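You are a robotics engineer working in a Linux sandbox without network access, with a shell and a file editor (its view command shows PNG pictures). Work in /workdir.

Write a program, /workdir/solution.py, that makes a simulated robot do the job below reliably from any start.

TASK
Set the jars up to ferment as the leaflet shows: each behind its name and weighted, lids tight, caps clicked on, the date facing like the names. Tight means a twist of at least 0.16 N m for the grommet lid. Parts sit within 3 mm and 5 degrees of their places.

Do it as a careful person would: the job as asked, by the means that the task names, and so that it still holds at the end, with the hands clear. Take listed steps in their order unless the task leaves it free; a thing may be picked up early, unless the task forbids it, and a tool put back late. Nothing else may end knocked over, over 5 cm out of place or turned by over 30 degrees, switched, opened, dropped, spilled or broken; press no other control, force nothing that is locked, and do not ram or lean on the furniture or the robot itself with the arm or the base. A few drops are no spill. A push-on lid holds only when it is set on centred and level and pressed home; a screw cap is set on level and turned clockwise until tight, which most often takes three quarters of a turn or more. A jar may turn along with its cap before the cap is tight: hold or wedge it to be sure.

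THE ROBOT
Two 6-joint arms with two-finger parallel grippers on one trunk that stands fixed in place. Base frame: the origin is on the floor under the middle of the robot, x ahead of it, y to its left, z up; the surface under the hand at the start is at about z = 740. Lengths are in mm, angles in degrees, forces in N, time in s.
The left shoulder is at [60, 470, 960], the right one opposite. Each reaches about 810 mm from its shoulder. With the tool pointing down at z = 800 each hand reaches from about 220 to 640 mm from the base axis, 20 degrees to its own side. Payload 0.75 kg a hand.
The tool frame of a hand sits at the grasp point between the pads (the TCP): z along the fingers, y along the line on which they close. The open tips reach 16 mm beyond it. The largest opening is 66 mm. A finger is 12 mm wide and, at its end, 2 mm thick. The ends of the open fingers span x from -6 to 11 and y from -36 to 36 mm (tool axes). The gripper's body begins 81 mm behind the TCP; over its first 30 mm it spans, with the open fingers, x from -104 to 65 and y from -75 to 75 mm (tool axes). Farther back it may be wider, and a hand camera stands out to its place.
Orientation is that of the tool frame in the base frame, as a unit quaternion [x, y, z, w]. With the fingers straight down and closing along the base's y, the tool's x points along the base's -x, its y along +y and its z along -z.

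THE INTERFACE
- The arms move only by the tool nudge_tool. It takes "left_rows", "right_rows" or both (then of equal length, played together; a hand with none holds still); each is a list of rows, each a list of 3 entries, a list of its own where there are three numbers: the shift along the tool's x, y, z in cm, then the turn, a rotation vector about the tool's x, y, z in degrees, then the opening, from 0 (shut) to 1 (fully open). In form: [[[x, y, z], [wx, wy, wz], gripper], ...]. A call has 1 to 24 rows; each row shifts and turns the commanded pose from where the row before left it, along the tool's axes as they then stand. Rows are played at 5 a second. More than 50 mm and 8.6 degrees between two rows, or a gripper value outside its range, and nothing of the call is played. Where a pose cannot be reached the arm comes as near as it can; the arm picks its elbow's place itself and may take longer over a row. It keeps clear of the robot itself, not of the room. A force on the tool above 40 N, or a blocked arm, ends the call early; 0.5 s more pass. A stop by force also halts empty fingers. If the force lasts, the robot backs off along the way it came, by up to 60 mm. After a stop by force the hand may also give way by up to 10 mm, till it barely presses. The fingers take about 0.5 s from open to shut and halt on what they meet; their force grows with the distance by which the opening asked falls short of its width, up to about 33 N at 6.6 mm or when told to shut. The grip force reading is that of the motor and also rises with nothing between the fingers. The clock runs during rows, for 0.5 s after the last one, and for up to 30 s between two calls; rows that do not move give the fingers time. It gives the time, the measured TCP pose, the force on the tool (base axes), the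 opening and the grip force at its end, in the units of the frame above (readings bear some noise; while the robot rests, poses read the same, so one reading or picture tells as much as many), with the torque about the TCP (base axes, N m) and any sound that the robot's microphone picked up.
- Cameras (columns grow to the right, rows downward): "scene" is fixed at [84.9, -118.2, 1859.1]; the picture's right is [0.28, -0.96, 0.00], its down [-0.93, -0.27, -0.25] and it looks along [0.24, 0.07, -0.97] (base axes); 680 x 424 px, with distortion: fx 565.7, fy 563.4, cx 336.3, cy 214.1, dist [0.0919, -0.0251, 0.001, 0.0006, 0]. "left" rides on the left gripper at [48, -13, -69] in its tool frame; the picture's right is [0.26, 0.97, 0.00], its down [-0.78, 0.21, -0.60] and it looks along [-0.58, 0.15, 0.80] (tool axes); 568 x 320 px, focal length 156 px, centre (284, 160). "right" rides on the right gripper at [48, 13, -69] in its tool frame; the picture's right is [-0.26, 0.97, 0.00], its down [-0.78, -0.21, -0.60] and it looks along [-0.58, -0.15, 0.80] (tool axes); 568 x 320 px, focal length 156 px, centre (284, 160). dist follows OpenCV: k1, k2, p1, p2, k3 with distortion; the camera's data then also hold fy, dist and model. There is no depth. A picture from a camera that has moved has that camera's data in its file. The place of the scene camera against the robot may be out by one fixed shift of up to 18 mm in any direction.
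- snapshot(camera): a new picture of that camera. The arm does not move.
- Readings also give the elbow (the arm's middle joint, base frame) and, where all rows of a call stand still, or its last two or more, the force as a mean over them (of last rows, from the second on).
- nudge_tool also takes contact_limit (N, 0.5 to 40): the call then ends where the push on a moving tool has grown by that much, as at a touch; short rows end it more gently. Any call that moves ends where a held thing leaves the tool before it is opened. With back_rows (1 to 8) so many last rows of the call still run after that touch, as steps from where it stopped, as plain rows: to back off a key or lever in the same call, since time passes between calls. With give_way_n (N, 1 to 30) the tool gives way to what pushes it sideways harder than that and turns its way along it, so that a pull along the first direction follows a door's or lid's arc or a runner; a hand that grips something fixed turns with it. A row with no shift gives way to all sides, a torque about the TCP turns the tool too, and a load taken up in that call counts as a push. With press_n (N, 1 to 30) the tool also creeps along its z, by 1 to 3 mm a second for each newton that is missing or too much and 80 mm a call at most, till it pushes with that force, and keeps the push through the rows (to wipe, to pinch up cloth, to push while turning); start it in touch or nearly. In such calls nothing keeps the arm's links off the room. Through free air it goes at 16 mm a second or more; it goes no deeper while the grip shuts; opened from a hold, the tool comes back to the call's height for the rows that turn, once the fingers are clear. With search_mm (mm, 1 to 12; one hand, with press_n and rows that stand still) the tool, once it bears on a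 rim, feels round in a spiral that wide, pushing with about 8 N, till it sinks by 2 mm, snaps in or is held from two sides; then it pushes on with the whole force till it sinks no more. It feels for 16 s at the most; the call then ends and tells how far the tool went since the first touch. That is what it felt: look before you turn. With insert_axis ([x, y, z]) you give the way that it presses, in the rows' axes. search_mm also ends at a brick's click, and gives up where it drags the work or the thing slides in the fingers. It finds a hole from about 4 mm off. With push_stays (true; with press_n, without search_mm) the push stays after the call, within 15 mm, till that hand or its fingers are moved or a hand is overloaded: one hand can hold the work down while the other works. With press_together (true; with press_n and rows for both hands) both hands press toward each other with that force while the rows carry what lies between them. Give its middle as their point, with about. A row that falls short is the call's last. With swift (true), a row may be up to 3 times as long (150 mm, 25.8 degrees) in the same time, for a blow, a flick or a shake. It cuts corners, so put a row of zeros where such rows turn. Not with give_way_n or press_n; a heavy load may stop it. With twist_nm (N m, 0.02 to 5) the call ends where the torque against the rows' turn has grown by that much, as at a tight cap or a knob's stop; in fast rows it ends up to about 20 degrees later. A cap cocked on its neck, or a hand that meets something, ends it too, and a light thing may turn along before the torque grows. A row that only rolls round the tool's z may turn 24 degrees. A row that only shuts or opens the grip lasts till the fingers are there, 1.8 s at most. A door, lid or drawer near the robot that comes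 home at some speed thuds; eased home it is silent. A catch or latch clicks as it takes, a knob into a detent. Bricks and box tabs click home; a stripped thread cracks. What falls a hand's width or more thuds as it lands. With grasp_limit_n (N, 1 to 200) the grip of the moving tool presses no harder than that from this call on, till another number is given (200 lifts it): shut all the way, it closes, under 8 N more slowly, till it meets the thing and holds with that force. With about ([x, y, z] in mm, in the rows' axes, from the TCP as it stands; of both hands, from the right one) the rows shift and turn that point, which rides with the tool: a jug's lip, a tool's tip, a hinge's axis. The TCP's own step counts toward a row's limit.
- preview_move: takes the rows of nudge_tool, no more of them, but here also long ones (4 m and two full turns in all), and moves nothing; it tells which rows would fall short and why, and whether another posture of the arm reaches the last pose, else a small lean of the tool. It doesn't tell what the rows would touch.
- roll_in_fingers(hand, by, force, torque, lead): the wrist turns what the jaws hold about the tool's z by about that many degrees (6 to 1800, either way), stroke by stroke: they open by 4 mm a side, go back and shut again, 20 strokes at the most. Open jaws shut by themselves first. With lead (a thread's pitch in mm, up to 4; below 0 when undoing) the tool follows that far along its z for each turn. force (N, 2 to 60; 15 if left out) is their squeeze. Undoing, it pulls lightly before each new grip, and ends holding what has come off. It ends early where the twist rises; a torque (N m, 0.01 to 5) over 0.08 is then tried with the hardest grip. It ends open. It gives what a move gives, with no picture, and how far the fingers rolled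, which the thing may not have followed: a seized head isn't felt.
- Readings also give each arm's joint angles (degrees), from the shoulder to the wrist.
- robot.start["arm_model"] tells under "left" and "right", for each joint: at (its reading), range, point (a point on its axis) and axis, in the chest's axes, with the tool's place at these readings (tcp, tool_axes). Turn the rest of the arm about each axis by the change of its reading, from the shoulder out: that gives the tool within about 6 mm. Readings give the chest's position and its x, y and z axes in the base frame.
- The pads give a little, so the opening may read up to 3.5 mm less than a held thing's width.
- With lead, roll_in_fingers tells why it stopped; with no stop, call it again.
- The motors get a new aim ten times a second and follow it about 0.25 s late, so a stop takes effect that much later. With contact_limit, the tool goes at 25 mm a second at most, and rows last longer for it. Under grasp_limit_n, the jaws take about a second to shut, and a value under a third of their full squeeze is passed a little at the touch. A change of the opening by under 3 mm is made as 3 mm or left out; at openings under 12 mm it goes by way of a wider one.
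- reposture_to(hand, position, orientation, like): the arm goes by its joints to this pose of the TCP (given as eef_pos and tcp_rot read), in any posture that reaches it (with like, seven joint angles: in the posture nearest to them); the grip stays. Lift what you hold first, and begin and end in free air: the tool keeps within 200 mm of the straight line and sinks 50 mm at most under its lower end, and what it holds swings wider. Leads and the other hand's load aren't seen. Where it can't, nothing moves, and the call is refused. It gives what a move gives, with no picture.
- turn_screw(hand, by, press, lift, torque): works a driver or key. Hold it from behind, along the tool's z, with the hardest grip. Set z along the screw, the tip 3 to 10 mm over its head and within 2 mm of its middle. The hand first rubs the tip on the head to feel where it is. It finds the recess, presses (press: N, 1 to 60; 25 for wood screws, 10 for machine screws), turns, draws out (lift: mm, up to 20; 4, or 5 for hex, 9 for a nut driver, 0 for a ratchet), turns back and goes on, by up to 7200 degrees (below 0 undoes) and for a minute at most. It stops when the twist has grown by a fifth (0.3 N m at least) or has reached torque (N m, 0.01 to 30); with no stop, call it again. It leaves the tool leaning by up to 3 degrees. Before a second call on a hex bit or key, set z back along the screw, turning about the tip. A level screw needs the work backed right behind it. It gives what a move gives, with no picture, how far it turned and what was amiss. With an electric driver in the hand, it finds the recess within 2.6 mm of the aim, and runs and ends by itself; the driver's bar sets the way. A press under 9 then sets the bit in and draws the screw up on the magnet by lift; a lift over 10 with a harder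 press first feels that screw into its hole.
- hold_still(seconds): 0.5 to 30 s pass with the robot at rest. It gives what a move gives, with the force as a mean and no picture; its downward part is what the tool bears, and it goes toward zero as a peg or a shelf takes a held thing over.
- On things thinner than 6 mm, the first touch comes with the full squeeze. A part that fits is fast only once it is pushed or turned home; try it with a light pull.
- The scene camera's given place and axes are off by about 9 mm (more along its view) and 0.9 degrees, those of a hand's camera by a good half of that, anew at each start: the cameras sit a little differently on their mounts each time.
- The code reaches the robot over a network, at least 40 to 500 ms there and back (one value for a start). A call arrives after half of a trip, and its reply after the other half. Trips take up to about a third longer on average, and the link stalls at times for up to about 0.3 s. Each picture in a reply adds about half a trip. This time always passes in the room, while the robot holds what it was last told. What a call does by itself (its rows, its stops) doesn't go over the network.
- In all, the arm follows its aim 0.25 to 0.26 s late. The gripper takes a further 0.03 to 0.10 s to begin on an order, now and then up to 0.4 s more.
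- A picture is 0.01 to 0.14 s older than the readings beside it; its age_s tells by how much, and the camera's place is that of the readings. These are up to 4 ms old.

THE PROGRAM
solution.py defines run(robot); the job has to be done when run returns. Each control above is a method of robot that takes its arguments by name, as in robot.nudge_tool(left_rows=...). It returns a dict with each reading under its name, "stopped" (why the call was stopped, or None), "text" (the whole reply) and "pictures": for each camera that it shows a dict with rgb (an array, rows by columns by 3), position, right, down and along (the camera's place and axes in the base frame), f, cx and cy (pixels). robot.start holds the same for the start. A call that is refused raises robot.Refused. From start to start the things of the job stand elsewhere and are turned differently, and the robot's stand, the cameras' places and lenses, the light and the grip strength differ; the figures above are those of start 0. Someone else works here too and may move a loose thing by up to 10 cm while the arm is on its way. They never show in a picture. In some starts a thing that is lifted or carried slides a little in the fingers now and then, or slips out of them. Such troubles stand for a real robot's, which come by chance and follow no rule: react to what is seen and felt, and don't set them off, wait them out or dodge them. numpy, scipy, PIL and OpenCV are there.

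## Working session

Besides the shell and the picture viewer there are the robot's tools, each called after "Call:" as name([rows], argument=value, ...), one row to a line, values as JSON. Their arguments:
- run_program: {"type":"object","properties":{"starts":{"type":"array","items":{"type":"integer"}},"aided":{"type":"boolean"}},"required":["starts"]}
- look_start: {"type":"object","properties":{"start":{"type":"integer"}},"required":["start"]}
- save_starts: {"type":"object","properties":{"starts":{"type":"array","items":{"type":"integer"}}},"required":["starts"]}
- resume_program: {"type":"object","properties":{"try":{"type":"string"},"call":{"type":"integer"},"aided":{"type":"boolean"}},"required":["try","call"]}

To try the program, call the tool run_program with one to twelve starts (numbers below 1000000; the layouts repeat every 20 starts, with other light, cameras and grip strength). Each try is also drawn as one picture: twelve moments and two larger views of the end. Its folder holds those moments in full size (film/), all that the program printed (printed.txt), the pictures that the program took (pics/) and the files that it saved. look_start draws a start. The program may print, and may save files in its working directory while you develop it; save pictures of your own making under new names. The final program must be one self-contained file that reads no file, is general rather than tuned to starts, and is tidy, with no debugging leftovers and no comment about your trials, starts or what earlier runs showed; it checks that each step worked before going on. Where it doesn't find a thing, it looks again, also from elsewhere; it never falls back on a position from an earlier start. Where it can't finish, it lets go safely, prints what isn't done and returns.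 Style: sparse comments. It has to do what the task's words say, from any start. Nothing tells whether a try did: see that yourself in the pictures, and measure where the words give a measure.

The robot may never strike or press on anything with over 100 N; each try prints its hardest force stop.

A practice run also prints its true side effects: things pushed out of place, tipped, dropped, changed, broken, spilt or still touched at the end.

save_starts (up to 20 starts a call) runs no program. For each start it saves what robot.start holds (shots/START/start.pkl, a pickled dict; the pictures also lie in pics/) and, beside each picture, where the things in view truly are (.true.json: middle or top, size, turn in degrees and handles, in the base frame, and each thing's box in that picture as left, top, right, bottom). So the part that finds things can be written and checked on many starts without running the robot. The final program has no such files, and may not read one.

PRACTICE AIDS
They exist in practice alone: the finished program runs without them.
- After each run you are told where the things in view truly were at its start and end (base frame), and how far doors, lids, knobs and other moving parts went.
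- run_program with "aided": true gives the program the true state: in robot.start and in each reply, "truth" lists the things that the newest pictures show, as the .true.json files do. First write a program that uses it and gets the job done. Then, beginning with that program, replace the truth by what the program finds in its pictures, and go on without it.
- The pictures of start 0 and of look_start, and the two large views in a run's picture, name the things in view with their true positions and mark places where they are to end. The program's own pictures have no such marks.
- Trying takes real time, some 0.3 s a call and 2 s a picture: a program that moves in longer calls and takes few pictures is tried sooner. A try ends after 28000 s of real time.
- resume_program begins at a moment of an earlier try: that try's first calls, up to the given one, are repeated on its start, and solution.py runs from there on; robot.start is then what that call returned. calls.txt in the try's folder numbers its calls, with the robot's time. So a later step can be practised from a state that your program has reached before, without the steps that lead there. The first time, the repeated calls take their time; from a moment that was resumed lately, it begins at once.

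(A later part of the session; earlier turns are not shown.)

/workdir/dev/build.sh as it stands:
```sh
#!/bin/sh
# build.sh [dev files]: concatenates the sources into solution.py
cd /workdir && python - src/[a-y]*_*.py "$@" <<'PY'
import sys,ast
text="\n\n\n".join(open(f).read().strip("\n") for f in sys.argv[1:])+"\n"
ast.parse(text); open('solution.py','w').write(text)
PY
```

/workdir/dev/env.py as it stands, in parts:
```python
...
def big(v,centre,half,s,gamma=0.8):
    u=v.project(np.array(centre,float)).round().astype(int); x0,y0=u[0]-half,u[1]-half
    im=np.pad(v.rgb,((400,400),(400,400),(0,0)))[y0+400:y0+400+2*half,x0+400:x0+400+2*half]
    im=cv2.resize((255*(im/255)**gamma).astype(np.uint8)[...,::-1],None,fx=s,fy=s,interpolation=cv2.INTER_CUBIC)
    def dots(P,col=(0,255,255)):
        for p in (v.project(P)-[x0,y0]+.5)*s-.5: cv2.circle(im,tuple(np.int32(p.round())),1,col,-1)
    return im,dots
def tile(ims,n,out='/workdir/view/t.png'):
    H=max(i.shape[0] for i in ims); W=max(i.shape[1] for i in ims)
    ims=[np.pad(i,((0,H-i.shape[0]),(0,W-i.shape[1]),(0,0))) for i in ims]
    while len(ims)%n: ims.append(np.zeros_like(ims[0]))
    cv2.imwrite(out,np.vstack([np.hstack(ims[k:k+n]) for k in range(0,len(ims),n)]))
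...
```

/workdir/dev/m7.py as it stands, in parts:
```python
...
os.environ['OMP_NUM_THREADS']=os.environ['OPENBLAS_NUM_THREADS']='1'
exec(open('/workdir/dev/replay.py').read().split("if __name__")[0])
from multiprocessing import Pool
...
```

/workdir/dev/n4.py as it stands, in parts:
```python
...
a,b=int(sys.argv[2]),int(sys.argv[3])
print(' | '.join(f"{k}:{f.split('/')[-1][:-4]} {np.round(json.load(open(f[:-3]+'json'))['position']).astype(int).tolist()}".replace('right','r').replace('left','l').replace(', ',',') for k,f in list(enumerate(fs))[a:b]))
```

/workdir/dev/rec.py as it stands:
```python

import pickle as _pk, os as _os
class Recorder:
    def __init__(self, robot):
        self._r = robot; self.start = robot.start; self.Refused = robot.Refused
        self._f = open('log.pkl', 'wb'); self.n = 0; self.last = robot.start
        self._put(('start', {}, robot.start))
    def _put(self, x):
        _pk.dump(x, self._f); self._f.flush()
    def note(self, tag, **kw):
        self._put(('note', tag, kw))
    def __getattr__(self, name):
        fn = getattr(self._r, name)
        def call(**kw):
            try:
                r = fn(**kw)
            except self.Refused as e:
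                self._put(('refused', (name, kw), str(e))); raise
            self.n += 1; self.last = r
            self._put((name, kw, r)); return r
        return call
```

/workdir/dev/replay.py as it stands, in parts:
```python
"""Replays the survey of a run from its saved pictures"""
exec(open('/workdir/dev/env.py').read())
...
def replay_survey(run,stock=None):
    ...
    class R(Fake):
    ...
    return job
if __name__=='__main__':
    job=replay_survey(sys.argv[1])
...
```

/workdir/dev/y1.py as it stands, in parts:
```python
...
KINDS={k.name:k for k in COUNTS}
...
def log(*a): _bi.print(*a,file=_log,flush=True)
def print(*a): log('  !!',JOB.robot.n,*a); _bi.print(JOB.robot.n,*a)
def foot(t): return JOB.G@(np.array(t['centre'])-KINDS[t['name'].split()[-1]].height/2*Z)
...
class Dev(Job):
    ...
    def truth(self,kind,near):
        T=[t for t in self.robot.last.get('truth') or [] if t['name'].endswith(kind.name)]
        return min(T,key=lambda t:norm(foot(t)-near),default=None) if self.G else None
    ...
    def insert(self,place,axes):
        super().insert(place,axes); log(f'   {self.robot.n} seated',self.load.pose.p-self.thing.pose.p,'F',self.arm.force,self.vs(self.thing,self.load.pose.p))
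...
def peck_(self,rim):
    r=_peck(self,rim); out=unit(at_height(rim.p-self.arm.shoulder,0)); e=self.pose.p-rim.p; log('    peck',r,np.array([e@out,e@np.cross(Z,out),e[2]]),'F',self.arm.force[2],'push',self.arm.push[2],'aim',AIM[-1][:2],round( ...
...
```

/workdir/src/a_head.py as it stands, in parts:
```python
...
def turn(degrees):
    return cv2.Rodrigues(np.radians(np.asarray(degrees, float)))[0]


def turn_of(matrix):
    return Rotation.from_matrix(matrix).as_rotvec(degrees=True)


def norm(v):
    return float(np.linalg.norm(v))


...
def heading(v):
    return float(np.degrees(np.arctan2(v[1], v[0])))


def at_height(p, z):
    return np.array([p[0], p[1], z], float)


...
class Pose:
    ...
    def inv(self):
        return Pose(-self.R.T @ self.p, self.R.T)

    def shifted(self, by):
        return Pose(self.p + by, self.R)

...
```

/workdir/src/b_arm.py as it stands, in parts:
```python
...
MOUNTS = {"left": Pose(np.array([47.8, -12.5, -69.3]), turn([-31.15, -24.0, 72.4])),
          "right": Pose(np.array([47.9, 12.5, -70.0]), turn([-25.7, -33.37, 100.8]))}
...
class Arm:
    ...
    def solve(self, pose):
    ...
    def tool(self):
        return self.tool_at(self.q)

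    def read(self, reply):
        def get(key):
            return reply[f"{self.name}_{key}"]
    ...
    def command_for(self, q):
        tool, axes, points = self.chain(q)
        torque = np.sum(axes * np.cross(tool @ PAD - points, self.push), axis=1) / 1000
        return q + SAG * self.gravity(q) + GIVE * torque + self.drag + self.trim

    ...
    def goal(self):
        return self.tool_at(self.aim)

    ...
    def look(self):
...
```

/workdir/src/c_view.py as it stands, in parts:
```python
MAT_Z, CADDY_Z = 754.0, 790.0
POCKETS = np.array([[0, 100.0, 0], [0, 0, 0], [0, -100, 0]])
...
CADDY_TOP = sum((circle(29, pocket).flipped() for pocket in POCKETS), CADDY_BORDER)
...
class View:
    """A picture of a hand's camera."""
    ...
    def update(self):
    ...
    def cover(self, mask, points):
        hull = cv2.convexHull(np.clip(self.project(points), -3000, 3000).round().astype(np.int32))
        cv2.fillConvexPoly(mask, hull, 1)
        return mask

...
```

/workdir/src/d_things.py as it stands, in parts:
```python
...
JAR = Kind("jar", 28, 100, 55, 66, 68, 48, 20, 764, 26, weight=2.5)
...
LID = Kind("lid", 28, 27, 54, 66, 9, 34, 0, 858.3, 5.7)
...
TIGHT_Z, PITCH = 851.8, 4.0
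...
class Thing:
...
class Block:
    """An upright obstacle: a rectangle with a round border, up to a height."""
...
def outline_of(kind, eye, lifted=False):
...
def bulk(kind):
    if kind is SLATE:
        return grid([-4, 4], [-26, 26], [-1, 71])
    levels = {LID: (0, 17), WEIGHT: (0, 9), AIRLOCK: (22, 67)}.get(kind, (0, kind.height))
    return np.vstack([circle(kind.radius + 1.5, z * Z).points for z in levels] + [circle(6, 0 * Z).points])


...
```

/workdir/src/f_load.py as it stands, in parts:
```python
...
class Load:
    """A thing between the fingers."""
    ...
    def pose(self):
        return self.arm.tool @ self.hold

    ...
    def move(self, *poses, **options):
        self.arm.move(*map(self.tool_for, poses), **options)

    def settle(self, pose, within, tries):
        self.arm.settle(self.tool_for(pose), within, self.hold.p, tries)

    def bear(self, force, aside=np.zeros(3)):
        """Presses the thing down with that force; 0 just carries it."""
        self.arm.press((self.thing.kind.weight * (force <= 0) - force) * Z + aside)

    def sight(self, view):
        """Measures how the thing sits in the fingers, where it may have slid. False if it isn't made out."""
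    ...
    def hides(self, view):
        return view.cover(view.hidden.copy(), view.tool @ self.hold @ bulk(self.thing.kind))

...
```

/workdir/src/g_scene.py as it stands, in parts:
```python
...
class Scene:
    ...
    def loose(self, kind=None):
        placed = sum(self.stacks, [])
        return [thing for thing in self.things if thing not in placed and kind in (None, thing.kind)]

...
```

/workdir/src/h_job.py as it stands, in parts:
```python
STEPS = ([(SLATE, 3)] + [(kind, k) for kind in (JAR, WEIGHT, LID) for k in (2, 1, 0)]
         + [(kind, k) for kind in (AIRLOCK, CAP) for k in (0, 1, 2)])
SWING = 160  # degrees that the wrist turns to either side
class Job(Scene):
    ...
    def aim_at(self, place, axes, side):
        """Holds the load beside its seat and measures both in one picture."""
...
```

```bash
cd /workdir && python - <<'E'
import cv2,numpy as np
ims=[]
for n in (657,684,712,740,742,749):
    im=cv2.imread(f'runs/039_start1043/pics/{n:03d}_right.png')
    im=cv2.resize(im[70:240,170:410],None,fx=1.72,fy=1.72,interpolation=cv2.INTER_CUBIC); cv2.putText(im,str(n),(3,20),0,.7,(0,255,255),2); ims.append(im)
cv2.imwrite('view/t.png',np.vstack([np.hstack(ims[:3]),np.hstack(ims[3:])]))
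E
sed -n 710,742p runs/039_start1043/calls.txt | awk '{printf "%s ", $2}'
```

```text
1025.3 1029.3 1030.1 1030.1 1032.6 1033.3 1033.4 1035.6 1036.4 1036.5 1039.3 1040.1 1040.1 1042.4 1047.2 1048.0 1048.0 1050.3 1051.0 1051.1 1053.1 1053.9 1053.9 1056.6 1057.3 1057.4 1059.3 1060.3 1064.7 1064.7 1066.0 1066.0 1067.2 
```

View /workdir/view/t.png

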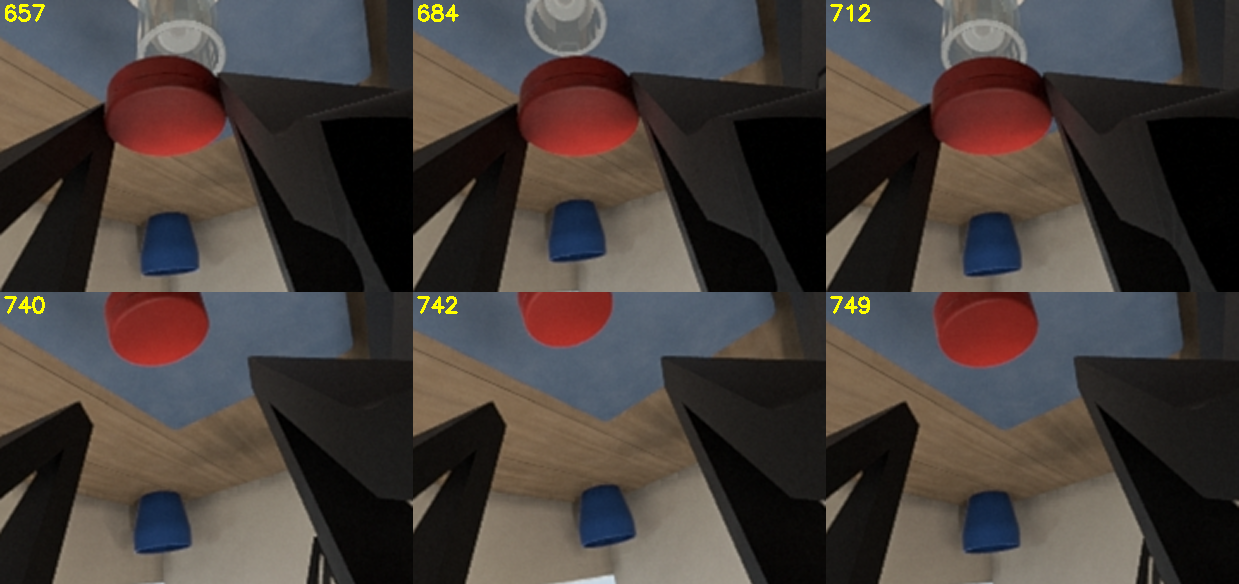

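```bash
cd /workdir; cat > dev/n5.py <<'E'
import glob,re,sys,collections,numpy as np
np.set_printoptions(precision=1,suppress=True,linewidth=200)
vec=lambda s:np.array(list(map(float,re.findall(r'-?\d+\.?\d*',s))))
for f in sorted(glob.glob('/workdir/runs/0*_start*/log.txt')):
    r=f.split('/')[-2]
    if r[:3] not in sys.argv[3:]: continue
    kind=None; seq=[]; P=[]
    for l in open(f):
        if l.startswith('=='): kind=l.split()[2]; place=l.split()[3]; seq=[]; P=[]; n=0; ov=0.6
        elif ' grasp ' in l and not seq: arm=l.split()[3]
        elif l.strip().startswith('peck') and 'aim' in l:
            n+=1; B=re.findall(r'\[(.*?)\]',l); e=vec(B[0]); aim=vec(B[1])
            if not P: ov=float(l.split()[-1])
            P.append([aim[0]+e[0]-ov,aim[1]+e[1],e[2]])
        elif ' held ' in l and P:
            t=vec(re.findall(r'\[(.*?)\]',l)[1]); m=np.mean(P,0); seq.append(f'({m[0]:.1f},{m[1]:.1f}){t[1]:+.1f}'); P=[]
        elif ' seated ' in l and kind==sys.argv[1] and n>=int(sys.argv[2]):
            print(r[:3],r[9:],place,arm[0],' '.join(seq),'=> aim',aim,'in at',np.array(P[-1][:2]) if P else '')
E
python dev/n5.py lid 7 029 031 038 040
```

```text
038 1005 1 l (-2.1,-0.2)+9.7 (2.7,-0.6)-1.6 => aim [0.2 0. ] in at [-1.2 -0.8]
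038 1016 1 r (0.2,0.3)-0.1 (0.9,-0.4)-0.2 (-1.0,0.5)+0.3 (2.7,-0.5)-0.4 (-1.2,-0.9)+1.0 (1.6,1.0)-0.5 (-0.6,0.8)+0.1 => aim [ 1.  -1.5] in at [-0.6 -1.6]
038 1016 0 r (0.4,0.1)-0.1 (-0.6,-0.6)+0.2 (0.7,0.2)-0.8 (-0.7,0.2)-0.2 (2.0,-0.2)-0.7 (-1.3,-0.1)+0.4 (1.5,0.8)-0.6 (1.4,-1.0)-4.7 (0.7,0.9)-0.2 (-1.2,0.8)+0.3 (-1.7,-0.7)+0.2 (3.0,0.6)-0.7 (-4.0,0.1)+0.1 (3.7,-0.9)-0.9 => aim [ 0. -2.] in at [-1.8 -1.1]
038 1035 2 r (0.8,0.3)-1.0 (-0.6,-0.0)-0.6 => aim [ 1.5 -0.5] in at [-0.8 -0.4]
038 1035 1 r (-0.3,0.4)-1.1 (0.9,-1.8)-1.6 (0.5,1.0)-0.8 (1.8,0.4)-1.0 (0.2,-0.9)-1.0 (-1.2,-1.0)+0.1 (-1.3,0.0)-0.8 (1.7,0.0)-1.0 (2.7,-1.0)-0.9 (-1.1,1.3)-0.1 (-1.9,0.6)+0.1 (1.8,0.3)-0.7 (5.1,1.8)-1.0 (-3.1,0.5)-0.1 (2.5,2.3)-0.7 (4.4,0.5)-1.6 (-2.8,-1.1)+0.0 (0.8,-0.9)-0.8 (-0.3,1.8)-0.4 (-2.7,-1.2)+0.0 (3.6,2.1)-0.9 => aim [-1.  -2.2] in at [-1.6 -2.4]
038 109 2 r (0.5,0.3)-0.7 (-0.0,-0.4)-0.6 (-0.4,0.5)-0.4 (0.3,-0.8)-0.9 (2.8,-0.7)-4.0 (-1.7,0.8)+3.0 => aim [2.  0.8] in at [-0.6  0.6]
038 109 0 r (1.0,0.0)-0.2 (-0.6,-0.1)+0.0 (-0.3,-0.7)-0.2 (1.7,0.5)+0.0 (-1.3,1.2)+0.2 (2.5,-0.8)-0.2 (-2.7,0.6)+0.0 (0.7,1.7)+0.0 (-0.2,-1.5)-0.1 (-1.4,-1.2)-0.1 => aim [2.5 1. ] in at [1.4 0.7]
040 1041 1 r (-0.5,-0.0)+1.2 (1.2,-0.1)+0.3 (0.4,1.3)+0.3 (-0.1,-1.3)-0.1 (-1.3,0.9)+0.4 (2.5,-2.0)-2.5 (2.1,0.2)-0.4 (-0.5,-1.3)-0.1 => aim [1.8 1.8] in at [-0.3  0.5]
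```

```bash
cd /workdir && cat > dev/n6.py <<'E'
exec(open('/workdir/dev/replay.py').read().split("if __name__")[0])
run=sys.argv[1]
job=replay_survey(run); arm=job.arms[1]
def view(n,opening):
    f=f'/workdir/runs/{run}/pics/{n:03d}_right.png'; j=json.load(open(f[:-3]+'json')); j['rgb']=cv2.imread(f)[...,::-1]
    arm.robot.snapshot=lambda camera:{'pictures':{camera:j}}
    keep=list(arm.sightings); arm.opening=opening
    given=Pose(np.median(keep,axis=0),MOUNTS['right'].R)
    cam=Pose(np.array(j['position'],float),Rotation.from_matrix(np.array([j[k] for k in('right','down','along')]).T).as_matrix())
    return View(arm,j,arm.solve(cam@given.inv()),opening)
if __name__=='__main__':
    jar=Thing(JAR,Pose(at_height(job.caddy@POCKETS[0],764))); lid=Thing(LID,Pose(np.zeros(3)))
    load=Load(arm,lid,Pose(np.array([0,0,20.]),turn(180*Y)))
    ims=[]
    for n in (658,677,695,713,730,752,770,787,804,821,839,859,878,896,930,966,1000,1035,1070):
        v=view(n,54); arm.q=v.q
        ok=load.sight(v); hid=load.hides(v); P=v.tool@load.hold
        o=outline_of(JAR,jar.pose.inv()@v.camera.p); pose,met=sight(v,o,jar.pose,3.5,hid)
        if met>.45: jar.pose=pose
        ol=CADDY_TOP[np.linalg.norm(CADDY_TOP.points-POCKETS[0],axis=1)<85]
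        h2=v.cover(hid.copy(),jar.pose@bulk(JAR)); c,cm=sight(v,ol,job.caddy,4,h2,0.7)
        print(n,ok,'hold',load.hold.p,round(turn_of(load.hold.R@turn(180*Y))[1],1),'tilt',round(P.tilt,1),'jar',(pose.p-job.caddy@POCKETS[0])[:2],round(met,2),'caddy',(c@POCKETS[0]-job.caddy@POCKETS[0])[:2],round(cm,2),'elbow',round(v.q[2]))
        if n in(658,752,859):
            im,dots=big(v,jar.pose.p+85*Z,55,4); dots(jar.pose@o.points); dots(P@outline_of(LID,P.inv()@v.camera.p).points,(0,0,255)); ims.append(im)
    tile(ims,3)
E
python dev/n6.py 039_start1049
```

```text
21 {'cap': 3, 'lid': 3, 'jar': 3, 'weight': 3, 'airlock': 3, 'slate': 1}
658 True hold [ 0.23  0.09 19.51] -0.7 tilt 1.3 jar [-1.28  1.19] 0.62 caddy [-0.07  0.47] 0.71 elbow 45
677 True hold [ 0.13  0.1  19.25] -2.4 tilt 2.8 jar [-1.18  1.25] 0.57 caddy [-0.05  0.45] 0.71 elbow 46
695 True hold [-0.21  0.04 19.06] -5.5 tilt 3.4 jar [-1.03  1.16] 0.65 caddy [0.   0.45] 0.71 elbow 49
713 True hold [-0.2   0.06 19.11] -5.0 tilt 0.8 jar [-0.91  0.81] 0.56 caddy [0.02 0.32] 0.67 elbow 55
730 True hold [-0.37  0.09 19.09] -5.8 tilt 1.0 jar [-0.7   0.98] 0.53 caddy [0.08 0.47] 0.67 elbow 54
752 True hold [-0.33  0.09 18.87] -6.5 tilt 1.2 jar [-0.99  1.  ] 0.53 caddy [-0.13  0.58] 0.67 elbow 55
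770 True hold [-0.41 -0.03 18.83] -7.1 tilt 1.5 jar [-0.46  1.32] 0.5 caddy [0.22 0.81] 0.67 elbow 56
787 True hold [-0.52 -0.07 18.75] -8.1 tilt 1.5 jar [-0.69  1.05] 0.56 caddy [-0.04  0.61] 0.67 elbow 56
804 True hold [-0.59  0.01 18.75] -8.3 tilt 1.2 jar [-0.23  1.24] 0.45 caddy [0.32 0.68] 0.67 elbow 58
821 True hold [-0.6   0.02 18.63] -8.8 tilt 1.4 jar [-0.39  0.98] 0.45 caddy [0.12 0.38] 0.67 elbow 59
839 True hold [-0.69  0.   18.53] -9.4 tilt 1.3 jar [-0.6   1.28] 0.56 caddy [-0.19  0.5 ] 0.67 elbow 59
859 True hold [-0.62  0.02 18.34] -10.0 tilt 0.9 jar [-0.33  1.89] 0.5 caddy [0.07 0.61] 0.63 elbow 61
878 True hold [-0.65  0.01 18.33] -10.1 tilt 0.8 jar [0.06 1.44] 0.49 caddy [0.12 0.55] 0.67 elbow 61
896 True hold [-0.69 -0.04 18.4 ] -10.0 tilt 0.6 jar [-0.02  1.25] 0.52 caddy [-0.01  0.4 ] 0.67 elbow 62
930 True hold [-0.74  0.01 18.35] -10.6 tilt 0.9 jar [0.23 1.92] 0.53 caddy [0.2  0.81] 0.63 elbow 62
966 True hold [-0.82  0.05 18.36] -10.9 tilt 0.6 jar [0.02 1.55] 0.51 caddy [0.29 0.68] 0.63 elbow 62
1000 True hold [-0.94 -0.13 18.29] -12.0 tilt 1.4 jar [0.59 0.75] 0.51 caddy [0.22 0.59] 0.63 elbow 63
1035 True hold [-0.92 -0.17 18.21] -12.3 tilt 0.5 jar [-0.32  1.46] 0.51 caddy [0.2  0.76] 0.67 elbow 64
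1070 True hold [-0.91 -0.14 18.16] -12.3 tilt 0.8 jar [-0.05  1.34] 0.51 caddy [0.37 0.59] 0.63 elbow 64
```

View /workdir/view/t.png

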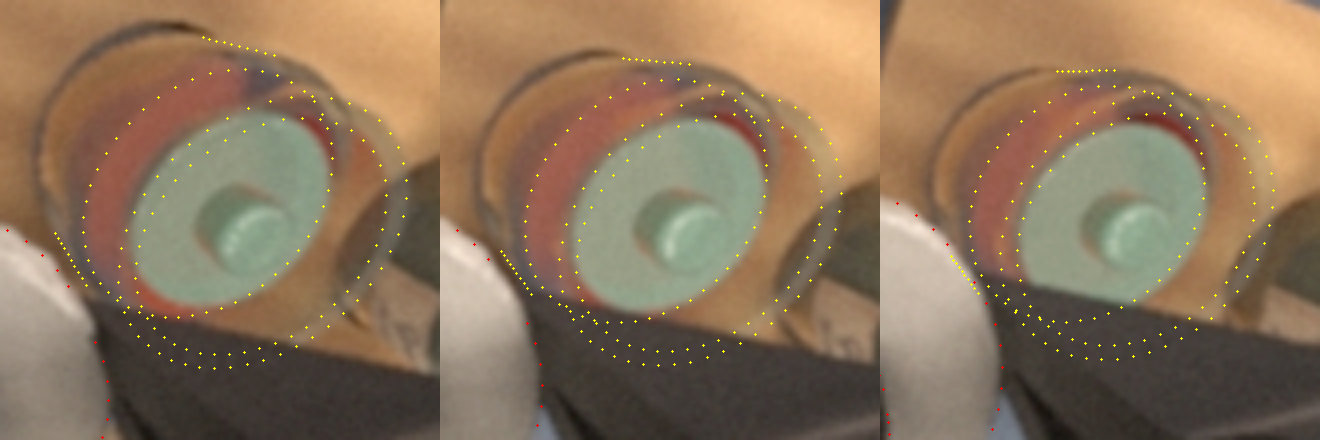

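```bash
cd /workdir && cat > dev/n7.py <<'E'
"""n7.py run : calibration of an unaided run -> dev/_cal.py"""
exec(open('/workdir/dev/replay.py').read().split("if __name__")[0])
job=replay_survey(sys.argv[1])
B=lambda b:(b.pose.p,b.pose.R,b.half_x,b.half_y,b.radius,b.top)
S=dict(caddy=(job.caddy.p,job.caddy.R),mat=B(job.mat),fixtures=[B(b) for b in job.fixtures],things=[(t.kind.name,t.pose.p,t.pose.R,t.hue,t.place) for t in job.things],arms=[dict(errors=a.errors,sightings=a.sightings) for a in job.arms])
open('/workdir/dev/_cal.py','w').write('\nCAL=%r\n'%pickle.dumps(S))
E
python dev/n7.py 039_start1049
cat > dev/y6.py <<'E'
def rebuilt(robot,true_caddy,done):
    global JOB
    np.set_printoptions(precision=1,suppress=True,linewidth=200)
    JOB=job=Dev(Recorder(robot)); S=_pk.loads(CAL); B=lambda b:Block(Pose(*b[:2]),*b[2:])
    job.caddy=job.board=Pose(*S['caddy']); job.mat=B(S['mat']); job.fixtures=[B(b) for b in S['fixtures']]; job.slate_turn=np.eye(3)
    job.things=[Thing(KINDS[k],Pose(p,R),h,l) for k,p,R,h,l in S['things']]
    for a,d in zip(job.arms,S['arms']): a.__dict__.update(d); a.command=a.command_for(a.q)
    job.true_caddy=true_caddy; job.G=job.board@Pose(np.array([*true_caddy,CADDY_Z])).inv()
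    for kind,place in STEPS[:done]:
        seat=job.seat(kind,place); t=min((t for t in job.loose(kind) if t.place in (None,place)),key=lambda t:norm(t.pose.p-seat.p))
        t.pose=Pose(at_height(seat.p,TIGHT_Z)) if kind is LID else seat; job.stacks[place].append(t)
    return job
E
cat > dev/y7.py <<'E'
def run(robot):
    job=rebuilt(robot,(400,-150),9); arm=job.arm=job.arms[1]; job.thing,=job.loose(LID); arm.grip=0
    job.load=Load(arm,job.thing,Pose(np.array([0.2,0,19.5]),turn(180*Y)))
    def peck(self,rim):
        r=peck_(self,rim); v=arm.look()
        t=job.truth(LID,self.pose.p); j=job.truth(JAR,job.seat(JAR,0).p)
        if t and j:
            out=turn(heading(rim.p-arm.shoulder)*Z); log('      true lid-jar',(foot(t)-foot(j)-100*Z)@out,'tilt',t.get('tilt'),j.get('tilt'),'e-t',(self.pose.p-foot(t))@out,'jar',np.array(j['centre']))
        return r
    Load.peck=peck
    try: job.insert(0,turn((heading(job.seat(LID,0).p-arm.shoulder)+SWING)*Z))
    except Trouble as t: print(t)
E
dev/build.sh dev/rec.py dev/y1.py dev/_cal.py dev/y6.py dev/y7.py
```

```text
21 {'cap': 3, 'lid': 3, 'jar': 3, 'weight': 3, 'airlock': 3, 'slate': 1}
```

Call:
resume_program(try="039_start1049", call=658, aided=true)

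```text
start 1049: the program ran to its end; ended at 1330 s after 244 calls; force stops 0; side effects: fs lid0 is still touched; picture: runs/041_start1049/film.png
truly, at the start (base frame, mm): chili jar middle [535.0, 135.0, 804.0], turned -90.0 degrees; glass weight middle [390.0, 220.0, 765.0], turned -90.0 degrees; airlock middle [555.0, -370.0, 791.0], turned -90.0 degrees; mustard green jar middle [535.0, 45.0, 804.0], turned -90.0 degrees; glass weight middle [390.0, 140.0, 765.0], turned -90.0 degrees; airlock middle [555.0, -440.0, 791.0], turned -90.0 degrees; carrot jar middle [530.0, 245.0, 804.0], turned -97.0 degrees; glass weight middle [390.0, 60.0, 765.0], turned -90.0 degrees; airlock middle [555.0, -510.0, 791.0], turned -90.0 degrees; date slate middle [450.0, -405.0, 789.0], turned -90.0 degrees; grommet lid middle [538.0, -61.0, 767.0], turned -121.0 degrees; dust cap middle [355.0, -370.0, 760.0], turned -90.0 degrees; grommet lid middle [545.0, -150.0, 767.0], turned -90.0 degrees; dust cap middle [355.0, -445.0, 760.0], turned -90.0 degrees; grommet lid middle [545.0, -250.0, 767.0], turned -90.0 degrees; dust cap middle [355.0, -551.0, 760.0], turned -13.0 degrees
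truly, at the end (base frame, mm): chili jar middle [400.0, -50.0, 814.0], turned -111.0 degrees; glass weight middle [399.0, -52.0, 851.0], turned -112.0 degrees; airlock middle [555.0, -370.0, 791.0], turned -90.0 degrees; mustard green jar middle [401.0, -150.0, 814.0], turned -123.0 degrees; glass weight middle [401.0, -149.0, 851.0], turned -150.0 degrees; airlock middle [555.0, -440.0, 791.0], turned -90.0 degrees; carrot jar middle [400.0, -251.0, 814.0], turned -174.0 degrees; glass weight middle [400.0, -251.0, 851.0], turned -127.0 degrees; airlock middle [555.0, -510.0, 791.0], turned -90.0 degrees; date slate middle [444.0, -201.0, 799.0], turned -90.0 degrees; grommet lid middle [399.0, -53.0, 889.0], turned 48.0 degrees; dust cap middle [355.0, -370.0, 760.0], turned -90.0 degrees; grommet lid middle [401.0, -150.0, 866.0], turned -107.0 degrees; dust cap middle [355.0, -445.0, 760.0], turned -90.0 degrees; grommet lid middle [400.0, -251.0, 866.0], turned -130.0 degrees; dust cap middle [355.0, -551.0, 760.0], turned -13.0 degrees
244 the lid did not go into its seat
```

```bash
cd /workdir && cut -c1-125 runs/041_start1049/log.txt | sed 's/push 0.0 //; s/True shift//' | awk '/peck/{p=$0; getline; sub(/ jar \[.*/,""); print p $0; next} {print}' | sed 's/  */ /g' | head -42
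```

```text
 4 held [0.4 0.1 0.3] turn [-0.2 -4.9 0. ] e-t [-1.3 0.9 0.1] tilt 5 est 5.6
 4 locate jar0 0.59 moved [-0.8 1.4] e-t [0.2 1.4 0. ] tilt 0
 peck False [-0.9 0. -0.4] F 6.1 aim [0.2 0. ] 0.6 true lid-jar [ 0.6 -0.8 0.5] tilt 0 0 e-t [-0.7 1.5 -0.9]
 peck False [ 0.4 -0. -0.3] F 9.8 aim [0.2 0. ] 0.2 true lid-jar [ 2. -1. -0.5] tilt 0 0 e-t [-0.8 1.6 0.2]
 peck False [ 0.1 -0.2 -0.4] F 8.3 aim [0.2 0. ] 0.2 true lid-jar [ 1.4 -0.2 -0.5] tilt 0 0 e-t [-0.4 0.7 0.1]
 24 held [ 0.1 -0. 0.1] turn [-0.1 -0.8 0. ] e-t [-0.9 -0.3 -0.7] tilt 0 est 0.8
 24 locate jar0 0.61 moved [-0.7 -0.7] e-t [-0.5 0.7 0. ] tilt 0
 peck False [ 0.7 -0.7 -0.6] F 9.2 aim [1. 0.] 0.2 true lid-jar [ 2. -1. -0.5] tilt 0 0 e-t [-0.3 1.1 -0.1]
 peck False [ 0.5 -0.9 -0.8] F 5.5 aim [1. 0.] 0.4 true lid-jar [ 2. -1. -0.5] tilt 0 0 e-t [-0.5 0.9 -0.3]
 peck False [ 0.7 -1.3 -0.3] F 5.4 aim [1. 0.] 0.4 true lid-jar [ 2.6 -1.7 -0.5] tilt 0 0 e-t [-0.9 1.3 0.2]
 48 held [-0. -0. 0.2] turn [-0.1 -0.8 0. ] e-t [-1.7 -0.2 0.3] tilt 0 est 0.5
 48 locate jar0 0.63 moved [-0.8 -0.8] e-t [-1.3 -0.1 0. ] tilt 0
 peck False [ 1.3 -0.9 -0.6] F 9.0 aim [0.8 0.8] 0.5 true lid-jar [ 0.8 0.6 -0.5] tilt 1 1 e-t [-0.7 1. -0.1]
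 peck False [ 1.2 -1.2 -0.4] F 8.4 aim [0.8 0.8] 0.8 true lid-jar [ 0. 0. -0.5] tilt 1 1 e-t [-0. 1.3 0.1]
 peck False [ 1.3 -1. -1.2] F 6.5 aim [0.8 0.8] 0.9 true lid-jar [ 1.4 -0.2 -0.5] tilt 2 0 e-t [-0.7 0.9 -0.7]
 68 held [0.4 0. 0.1] turn [ 0. -2.5 0. ] e-t [-0.9 -0.2 -0.6] tilt 2 est 2.5
 68 locate jar0 0.58 moved [-0.1 0.5] e-t [-1.4 0.4 0. ] tilt 0
 peck False [ 1.1 -0.7 -0.6] F 10.2 aim [0.2 1. ] 1.0 true lid-jar [ 0.2 1.4 -0.5] tilt 1 0 e-t [-0.9 1. -0.1]
 peck False [ 0.5 -0.4 -0.4] F 7.9 aim [0.2 1. ] 1.0 true lid-jar [-0.4 2.2 -0.5] tilt 1 0 e-t [-1. 0.5 0.1]
 peck False [ 0.8 -0.7 -0.6] F 7.3 aim [0.2 1. ] 0.9 true lid-jar [ 0.2 1.4 -0.5] tilt 1 0 e-t [-1.2 1. -0.1]
 87 held [-0.1 -0. 0.1] turn [-0. 0.2 -0. ] e-t [-1. 0.7 1. ] tilt 0 est 0.1
 87 locate jar0 0.55 moved [ 0.4 -0.2] e-t [-1.9 0.2 0. ] tilt 0
 peck False [ 0.8 0.2 -0.3] F 10.2 aim [1. 1.5] 0.9 true lid-jar [0.3 2.8 0.5] tilt 1 0 e-t [-0.4 0.6 -0.8]
 peck False [ 0.6 0.6 -0.2] F 8.7 aim [1. 1.5] 0.9 true lid-jar [0.3 2.8 0.5] tilt 1 0 e-t [-0.7 0.9 -0.7]
 peck False [ 0.1 0.5 -0.2] F 6.9 aim [1. 1.5] 0.8 true lid-jar [0.3 2.8 0.5] tilt 1 0 e-t [-1.1 0.9 -0.7]
 106 held [ 0.1 -0. 0. ] turn [-0. -0.2 0. ] e-t [-0.4 1.2 0.6] tilt 0 est 0.1
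 106 locate jar0 0.46 moved [-0.4 0.1] e-t [-2.3 -0.7 0. ] tilt 0
 peck False [-0.1 0.3 -0.4] F 5.7 aim [-0.5 -1.5] 0.6 true lid-jar [-2.2 -0.5 0.5] tilt 1 0 e-t [-1. 0.7 -0.9]
 peck False [ 0.6 0.3 -0.4] F 5.5 aim [-0.5 -1.5] 0.4 true lid-jar [-1.6 -1.2 0.5] tilt 1 0 e-t [-0.8 1.4 -0.9]
 peck False [-0.1 0.1 -0.3] F 4.9 aim [-0.5 -1.5] 0.4 true lid-jar [-3. -1.1 0.5] tilt 1 0 e-t [-0.2 1. -0.8]
 126 held [ 0. 0. -0.] turn [ 0.1 -0. 0. ] e-t [-1.5 0.3 -0.6] tilt 1 est 0.0
 126 locate jar0 0.49 moved [-0. 0.3] e-t [-2.3 -0.3 0. ] tilt 0
 peck False [ 1.1 -0. -0.5] F 7.7 aim [-1.2 1.2] 0.3 true lid-jar [-0.4 2.2 -0.5] tilt 1 0 e-t [-0.9 1.3 0. ]
 peck False [ 0.3 0.5 -0.3] F 5.9 aim [-1.2 1.2] 0.5 true lid-jar [-1.1 3. 0.5] tilt 1 0 e-t [-1. 1. -0.8]
 peck False [ 0.9 -0.2 -0.6] F 9.6 aim [-1.2 1.2] 0.5 true lid-jar [-0.4 2.2 -0.5] tilt 1 0 e-t [-1.1 1.1 -0.1]
 146 held [-0. 0. 0.1] turn [ 0. -0.1 0. ] e-t [-0.9 -0.1 -0.8] tilt 1 est 0.2
 146 locate jar0 0.52 moved [ 0.4 -0.3] e-t [-1.9 -0.6 0. ] tilt 0
 peck False [-0.1 0.1 0.1] F 6.9 aim [2. 1.] 0.6 true lid-jar [0.2 1.4 0.5] tilt 1 0 e-t [-0.6 0.9 -0.4]
 peck False [-0.3 0.1 -0.1] F 10.6 aim [2. 1.] 0.4 true lid-jar [0.2 1.4 0.5] tilt 1 0 e-t [-0.8 0.8 -0.6]
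 peck False [ 0.2 0.3 -0. ] F 6.6 aim [2. 1.] 0.2 true lid-jar [1. 2. 0.5] tilt 1 0 e-t [-0.2 1. -0.5]
 166 held [ 0. -0. 0.] turn [-0.1 -0.3 0. ] e-t [-1.3 0.4 0.1] tilt 0 est 0.5
 166 locate jar0 0.47 moved [ 0.2 -0.1] e-t [-1.7 -0.7 0. ] tilt 0
```

```bash
cd /workdir; cat > dev/y8.py <<'E'
def run(robot):
    job=rebuilt(robot,(400,-150),9); arm=job.arm=job.arms[1]; job.thing,=job.loose(LID); arm.grip=0
    load=job.load=Load(arm,job.thing,Pose(np.array([0.2,0,19.5]),turn(180*Y)))
    out=turn(heading(job.seat(LID,0).p-arm.shoulder)*Z); axes=out@turn(SWING*Z); R=[]
    def state(tag,rim):
        arm.look(); t=job.truth(LID,load.pose.p); j=job.truth(JAR,job.seat(JAR,0).p)
        R.append(f"{tag} e{(load.pose.p-rim.p)@out} F{arm.force[2]:.0f} "+(f"T{(foot(t)-foot(j)-100*Z)@out} {t.get('tilt')}/{j.get('tilt')} y{j.get('turn',j.get('yaw'))}" if t and j else ''))
        return load.pose.p[2]<rim.p[2]-3.3
    for k in range(12):
        if k%2==0: seen=job.aim_at(0,axes,arm.side)
        off=turn(150*k*Z)@[2,0,0]
        rim=Pose(seen.p+out@(off+[-0.6,0,LID.depth]),axes@turn(-60*Z))
        load.move(rim.shifted(16*Z),rim.shifted(10*Z),speed=70); load.settle(rim.shifted(10*Z),0.7,3)
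        load.move(rim.shifted(6*Z),speed=40); load.move(rim.shifted(-2*Z),speed=18); load.bear(1.5)
        done=state(f'off{off[:2]}',rim)
        for a in (60,0,60):
            if done: break
            load.move(Pose(rim.p-2*Z,rim.R@turn(a*Z)),rest=1); done=state('| tw',rim)
        if done: load.move(Pose(rim.p-4*Z,axes))
        log('TRIAL',done,' '.join(R)); R.clear()
        arm.push=np.zeros(3); load.move((arm.goal@load.hold).shifted(18*Z),speed=40)
E
dev/build.sh dev/rec.py dev/y1.py dev/_cal.py dev/y6.py dev/y8.py; python - <<'E'
import json,glob
print(open(glob.glob('/workdir/shots/1035/pics/*right.true.json')[0]).read()[:420].replace('\n','').replace('  ',''))
E
```

```text
{"time_s": 0.0, "things": [{"name": "chili jar", "centre": [535.0, 185.0, 804.0], "size": [56.0, 56.0, 100.0], "yaw": -90.0, "tilt": 0, "foot_top_z": [754.0, 854.0], "box": [495, 75, 568, 103]}, {"name": "glass weight", "centre": [407.0, 286.0, 765.0], "size": [38.0, 38.0, 22.0], "yaw": -111.0, "tilt": 0, "foot_top_z": [754.0, 776.0]}, {"name": "airlock", "centre": [555.0, -320.0, 791.0], "size": [32.0, 32.0, 66.0], 
```

Call:
resume_program(try="039_start1049", call=658, aided=true)

```text
start 1049: the program ran to its end; ended at 1299 s after 178 calls; force stops 0; side effects: fs lid0 is still touched; picture: runs/042_start1049/film.png
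truly, at the start (base frame, mm): chili jar middle [535.0, 135.0, 804.0], turned -90.0 degrees; glass weight middle [390.0, 220.0, 765.0], turned -90.0 degrees; airlock middle [555.0, -370.0, 791.0], turned -90.0 degrees; mustard green jar middle [535.0, 45.0, 804.0], turned -90.0 degrees; glass weight middle [390.0, 140.0, 765.0], turned -90.0 degrees; airlock middle [555.0, -440.0, 791.0], turned -90.0 degrees; carrot jar middle [530.0, 245.0, 804.0], turned -97.0 degrees; glass weight middle [390.0, 60.0, 765.0], turned -90.0 degrees; airlock middle [555.0, -510.0, 791.0], turned -90.0 degrees; date slate middle [450.0, -405.0, 789.0], turned -90.0 degrees; grommet lid middle [538.0, -61.0, 767.0], turned -121.0 degrees; dust cap middle [355.0, -370.0, 760.0], turned -90.0 degrees; grommet lid middle [545.0, -150.0, 767.0], turned -90.0 degrees; dust cap middle [355.0, -445.0, 760.0], turned -90.0 degrees; grommet lid middle [545.0, -250.0, 767.0], turned -90.0 degrees; dust cap middle [355.0, -551.0, 760.0], turned -13.0 degrees
truly, at the end (base frame, mm): chili jar middle [397.0, -54.0, 814.0], turned -74.0 degrees; glass weight middle [399.0, -55.0, 851.0], turned -90.0 degrees; airlock middle [555.0, -370.0, 791.0], turned -90.0 degrees; mustard green jar middle [399.0, -152.0, 814.0], turned -122.0 degrees; airlock middle [555.0, -440.0, 791.0], turned -90.0 degrees; carrot jar middle [400.0, -253.0, 814.0], turned -173.0 degrees; airlock middle [555.0, -510.0, 791.0], turned -90.0 degrees; date slate middle [444.0, -202.0, 799.0], turned -89.0 degrees; grommet lid middle [396.0, -57.0, 886.0], turned 48.0 degrees; dust cap middle [355.0, -370.0, 760.0], turned -90.0 degrees; grommet lid middle [399.0, -152.0, 866.0], turned -107.0 degrees; dust cap middle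 [355.0, -445.0, 760.0], turned -90.0 degrees; grommet lid middle [400.0, -253.0, 866.0], turned -130.0 degrees; dust cap middle [355.0, -551.0, 760.0], turned -13.0 degrees; jar caddy middle [406.0, -153.0, 772.0], turned -89.0 degrees; fermenting board middle [450.0, -150.0, 756.0], turned -90.0 degrees
```

```bash
cd /workdir && d=$(ls -d runs/04*_start1049 | tail -1); grep -E "TRIAL|held" $d/log.txt | sed 's/  */ /g; s/\[ /[/g; s/ \]/]/g; s/ yNone//g' | cut -c1-260
```

```text
 4 held True shift [0.5 0.1 0.3] turn [-0.1 -4.9 0.] e-t [-1.5 0.5 0.] tilt 5 est 5.8
TRIAL False off[2. 0.] e[0.2 -0. -0.2] F8 T[2.8 -0.3 0.5] 1/0 y-112.0 | tw e[-0.2 -1.7 -0.] F4 T[2.6 -1.7 0.5] 1/0 y-112.0 | tw e[-0.6 -0.6 -0.1] F2 T[2. -0.9 0.5] 1/0 y-112.0 | tw e[-1.2 -0.5 -0.] F-0 T[2. -0.9 0.5] 0/0 y-112.0
TRIAL True off[-1.7 1.] e[2. -0.1 -0.7] F10 T[-0.6 0.8 -1.5] 1/1 y-111.0 | tw e[-0.4 -0.3 -5.8] F0 T[-0.8 -0.6 -5.5] 0/0 y-61.0
 32 held True shift [0.1 -0. 0.] turn [-0. -0.5 0.] e-t [-1. -0.5 0.1] tilt 0 est 0.4
TRIAL True off[1. -1.7] e[-0.3 -0.7 -0.3] F9 T[-0.3 -2.8 0.5] 1/0 y-61.0 | tw e[-0. 3.5 -0.2] F6 T[0.2 1.4 0.5] 1/0 y-60.0 | tw e[-0.9 2.4 -5.1] F-1 T[-0.8 -0.6 -4.5] 0/0 y-59.0
TRIAL True off[0. 2.] e[-0.2 0.1 -0.8] F6 T[-1.2 1.6 -0.5] 1/0 y-1.0 | tw e[-0.7 -0.1 -5.6] F-2 T[-0.6 0.8 -5.5] 0/0 y49.0
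 61 held True shift [-0.2 -0. -0.] turn [-0. 0.2 -0.] e-t [-1.2 0.5 -0.2] tilt 1 est 0.2
 65 held True shift [0. -0.1 -0.1] turn [-0.2 -0. -0.] e-t [-1.2 0.4 -0.2] tilt 1 est 0.2
TRIAL True off[-1. -1.7] e[0.5 -0.1 -0.5] F11 T[-0.9 -2. -0.5] 0/0 y49.0 | tw e[-0.6 2.5 -6.1] F-0 T[0. 0. -5.5] 0/0 y79.0
TRIAL False off[1.7 1.] e[1.3 0.3 -0.4] F10 T[4.4 0.9 0.5] 0/0 y79.0 | tw e[1. 6.9 -0.1] F3 T[4.4 7.3 0.5] 0/0 y79.0 | tw e[-0. -3.1 -0.4] F3 T[2.5 -3.1 0.5] 0/0 y79.0 | tw e[0.9 6.2 -0.] F5 T[3. 7.5 0.5] 0/0 y79.0
 94 held True shift [0. -0. 0.1] turn [0.1 -0.7 0.] e-t [-1.3 0.2 0.3] tilt 0 est 0.4
 98 held True shift [0. -0. -0.1] turn [-0.2 -0. -0.] e-t [-1.1 0.4 -0.3] tilt 0 est 0.7
TRIAL True off[-2. 0.] e[0.1 0. -4.] F2 T[-1.4 0.2 -3.5] 1/0 y79.0
TRIAL False off[1.7 -1.] e[0.1 0.2 -0.2] F6 T[3.3 -2.5 0.5] 1/0 y140.0 | tw e[1.4 8.1 -0.2] F5 T[5. 6.5 0.5] 1/0 y141.0 | tw e[-1. 0.3 -0.2] F4 T[2.6 -1.7 0.5] 1/0 y141.0 | tw e[1.3 7.4 -0.2] F5 T[4.9 5.1 0.5] 0/0 y141.0
 125 held True shift [-0. 0.1 0.2] turn [0.1 -0.2 0.] e-t [-1.5 -0.1 -0.7] tilt 0 est 0.5
TRIAL True off[-1. 1.7] e[1.5 -0.1 -0.4] F4 T[-1.2 1.6 -0.5] 1/0 y141.0 | tw e[2. -0.4 -5.6] F1 T[0. 0. -5.5] 0/0 y-167.0
TRIAL False off[0. -2.] e[0.4 -0.6 0.2] F6 T[-1.1 -3.4 0.5] 1/0 y-168.0 | tw e[1. 1.5 0.2] F0 T[-0.3 -2.8 0.5] 1/0 y-167.0 | tw e[0.4 -2. 0.1] F3 T[-0.5 -4.2 0.5] 1/0 y-168.0 | tw e[1.2 3.8 0.3] F-0 T[0.3 -3.6 0.5] 1/0 y-168.0
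 153 held True shift [-0.1 0. -0.] turn [0. -0.2 0.] e-t [-1.4 0.5 -0.5] tilt 1 est 0.5
TRIAL True off[1. 1.7] e[0.6 0.6 -0.4] F9 T[-0.5 2.2 -0.5] 1/0 y-168.0 | tw e[-0.2 7.2 0.] F6 T[-0.3 10. 0.5] 1/0 y-166.0 | tw e[-1.2 -1.3 -2.5] F-0 T[-0.6 0.8 -2.5] 1/0 y-167.0 | tw e[-0.1 -0.2 -5.4] F1 T[-0.8 -0.6 -5.5] 1/1 y-111.0
TRIAL True off[-1.7 -1.] e[1.1 -0.3 0.4] F6 T[-2.4 -1.9 0.5] 2/0 y-111.0 | tw e[1.4 2.1 -5.6] F0 T[-0.8 -0.6 -5.5] 1/1 y-74.0
```

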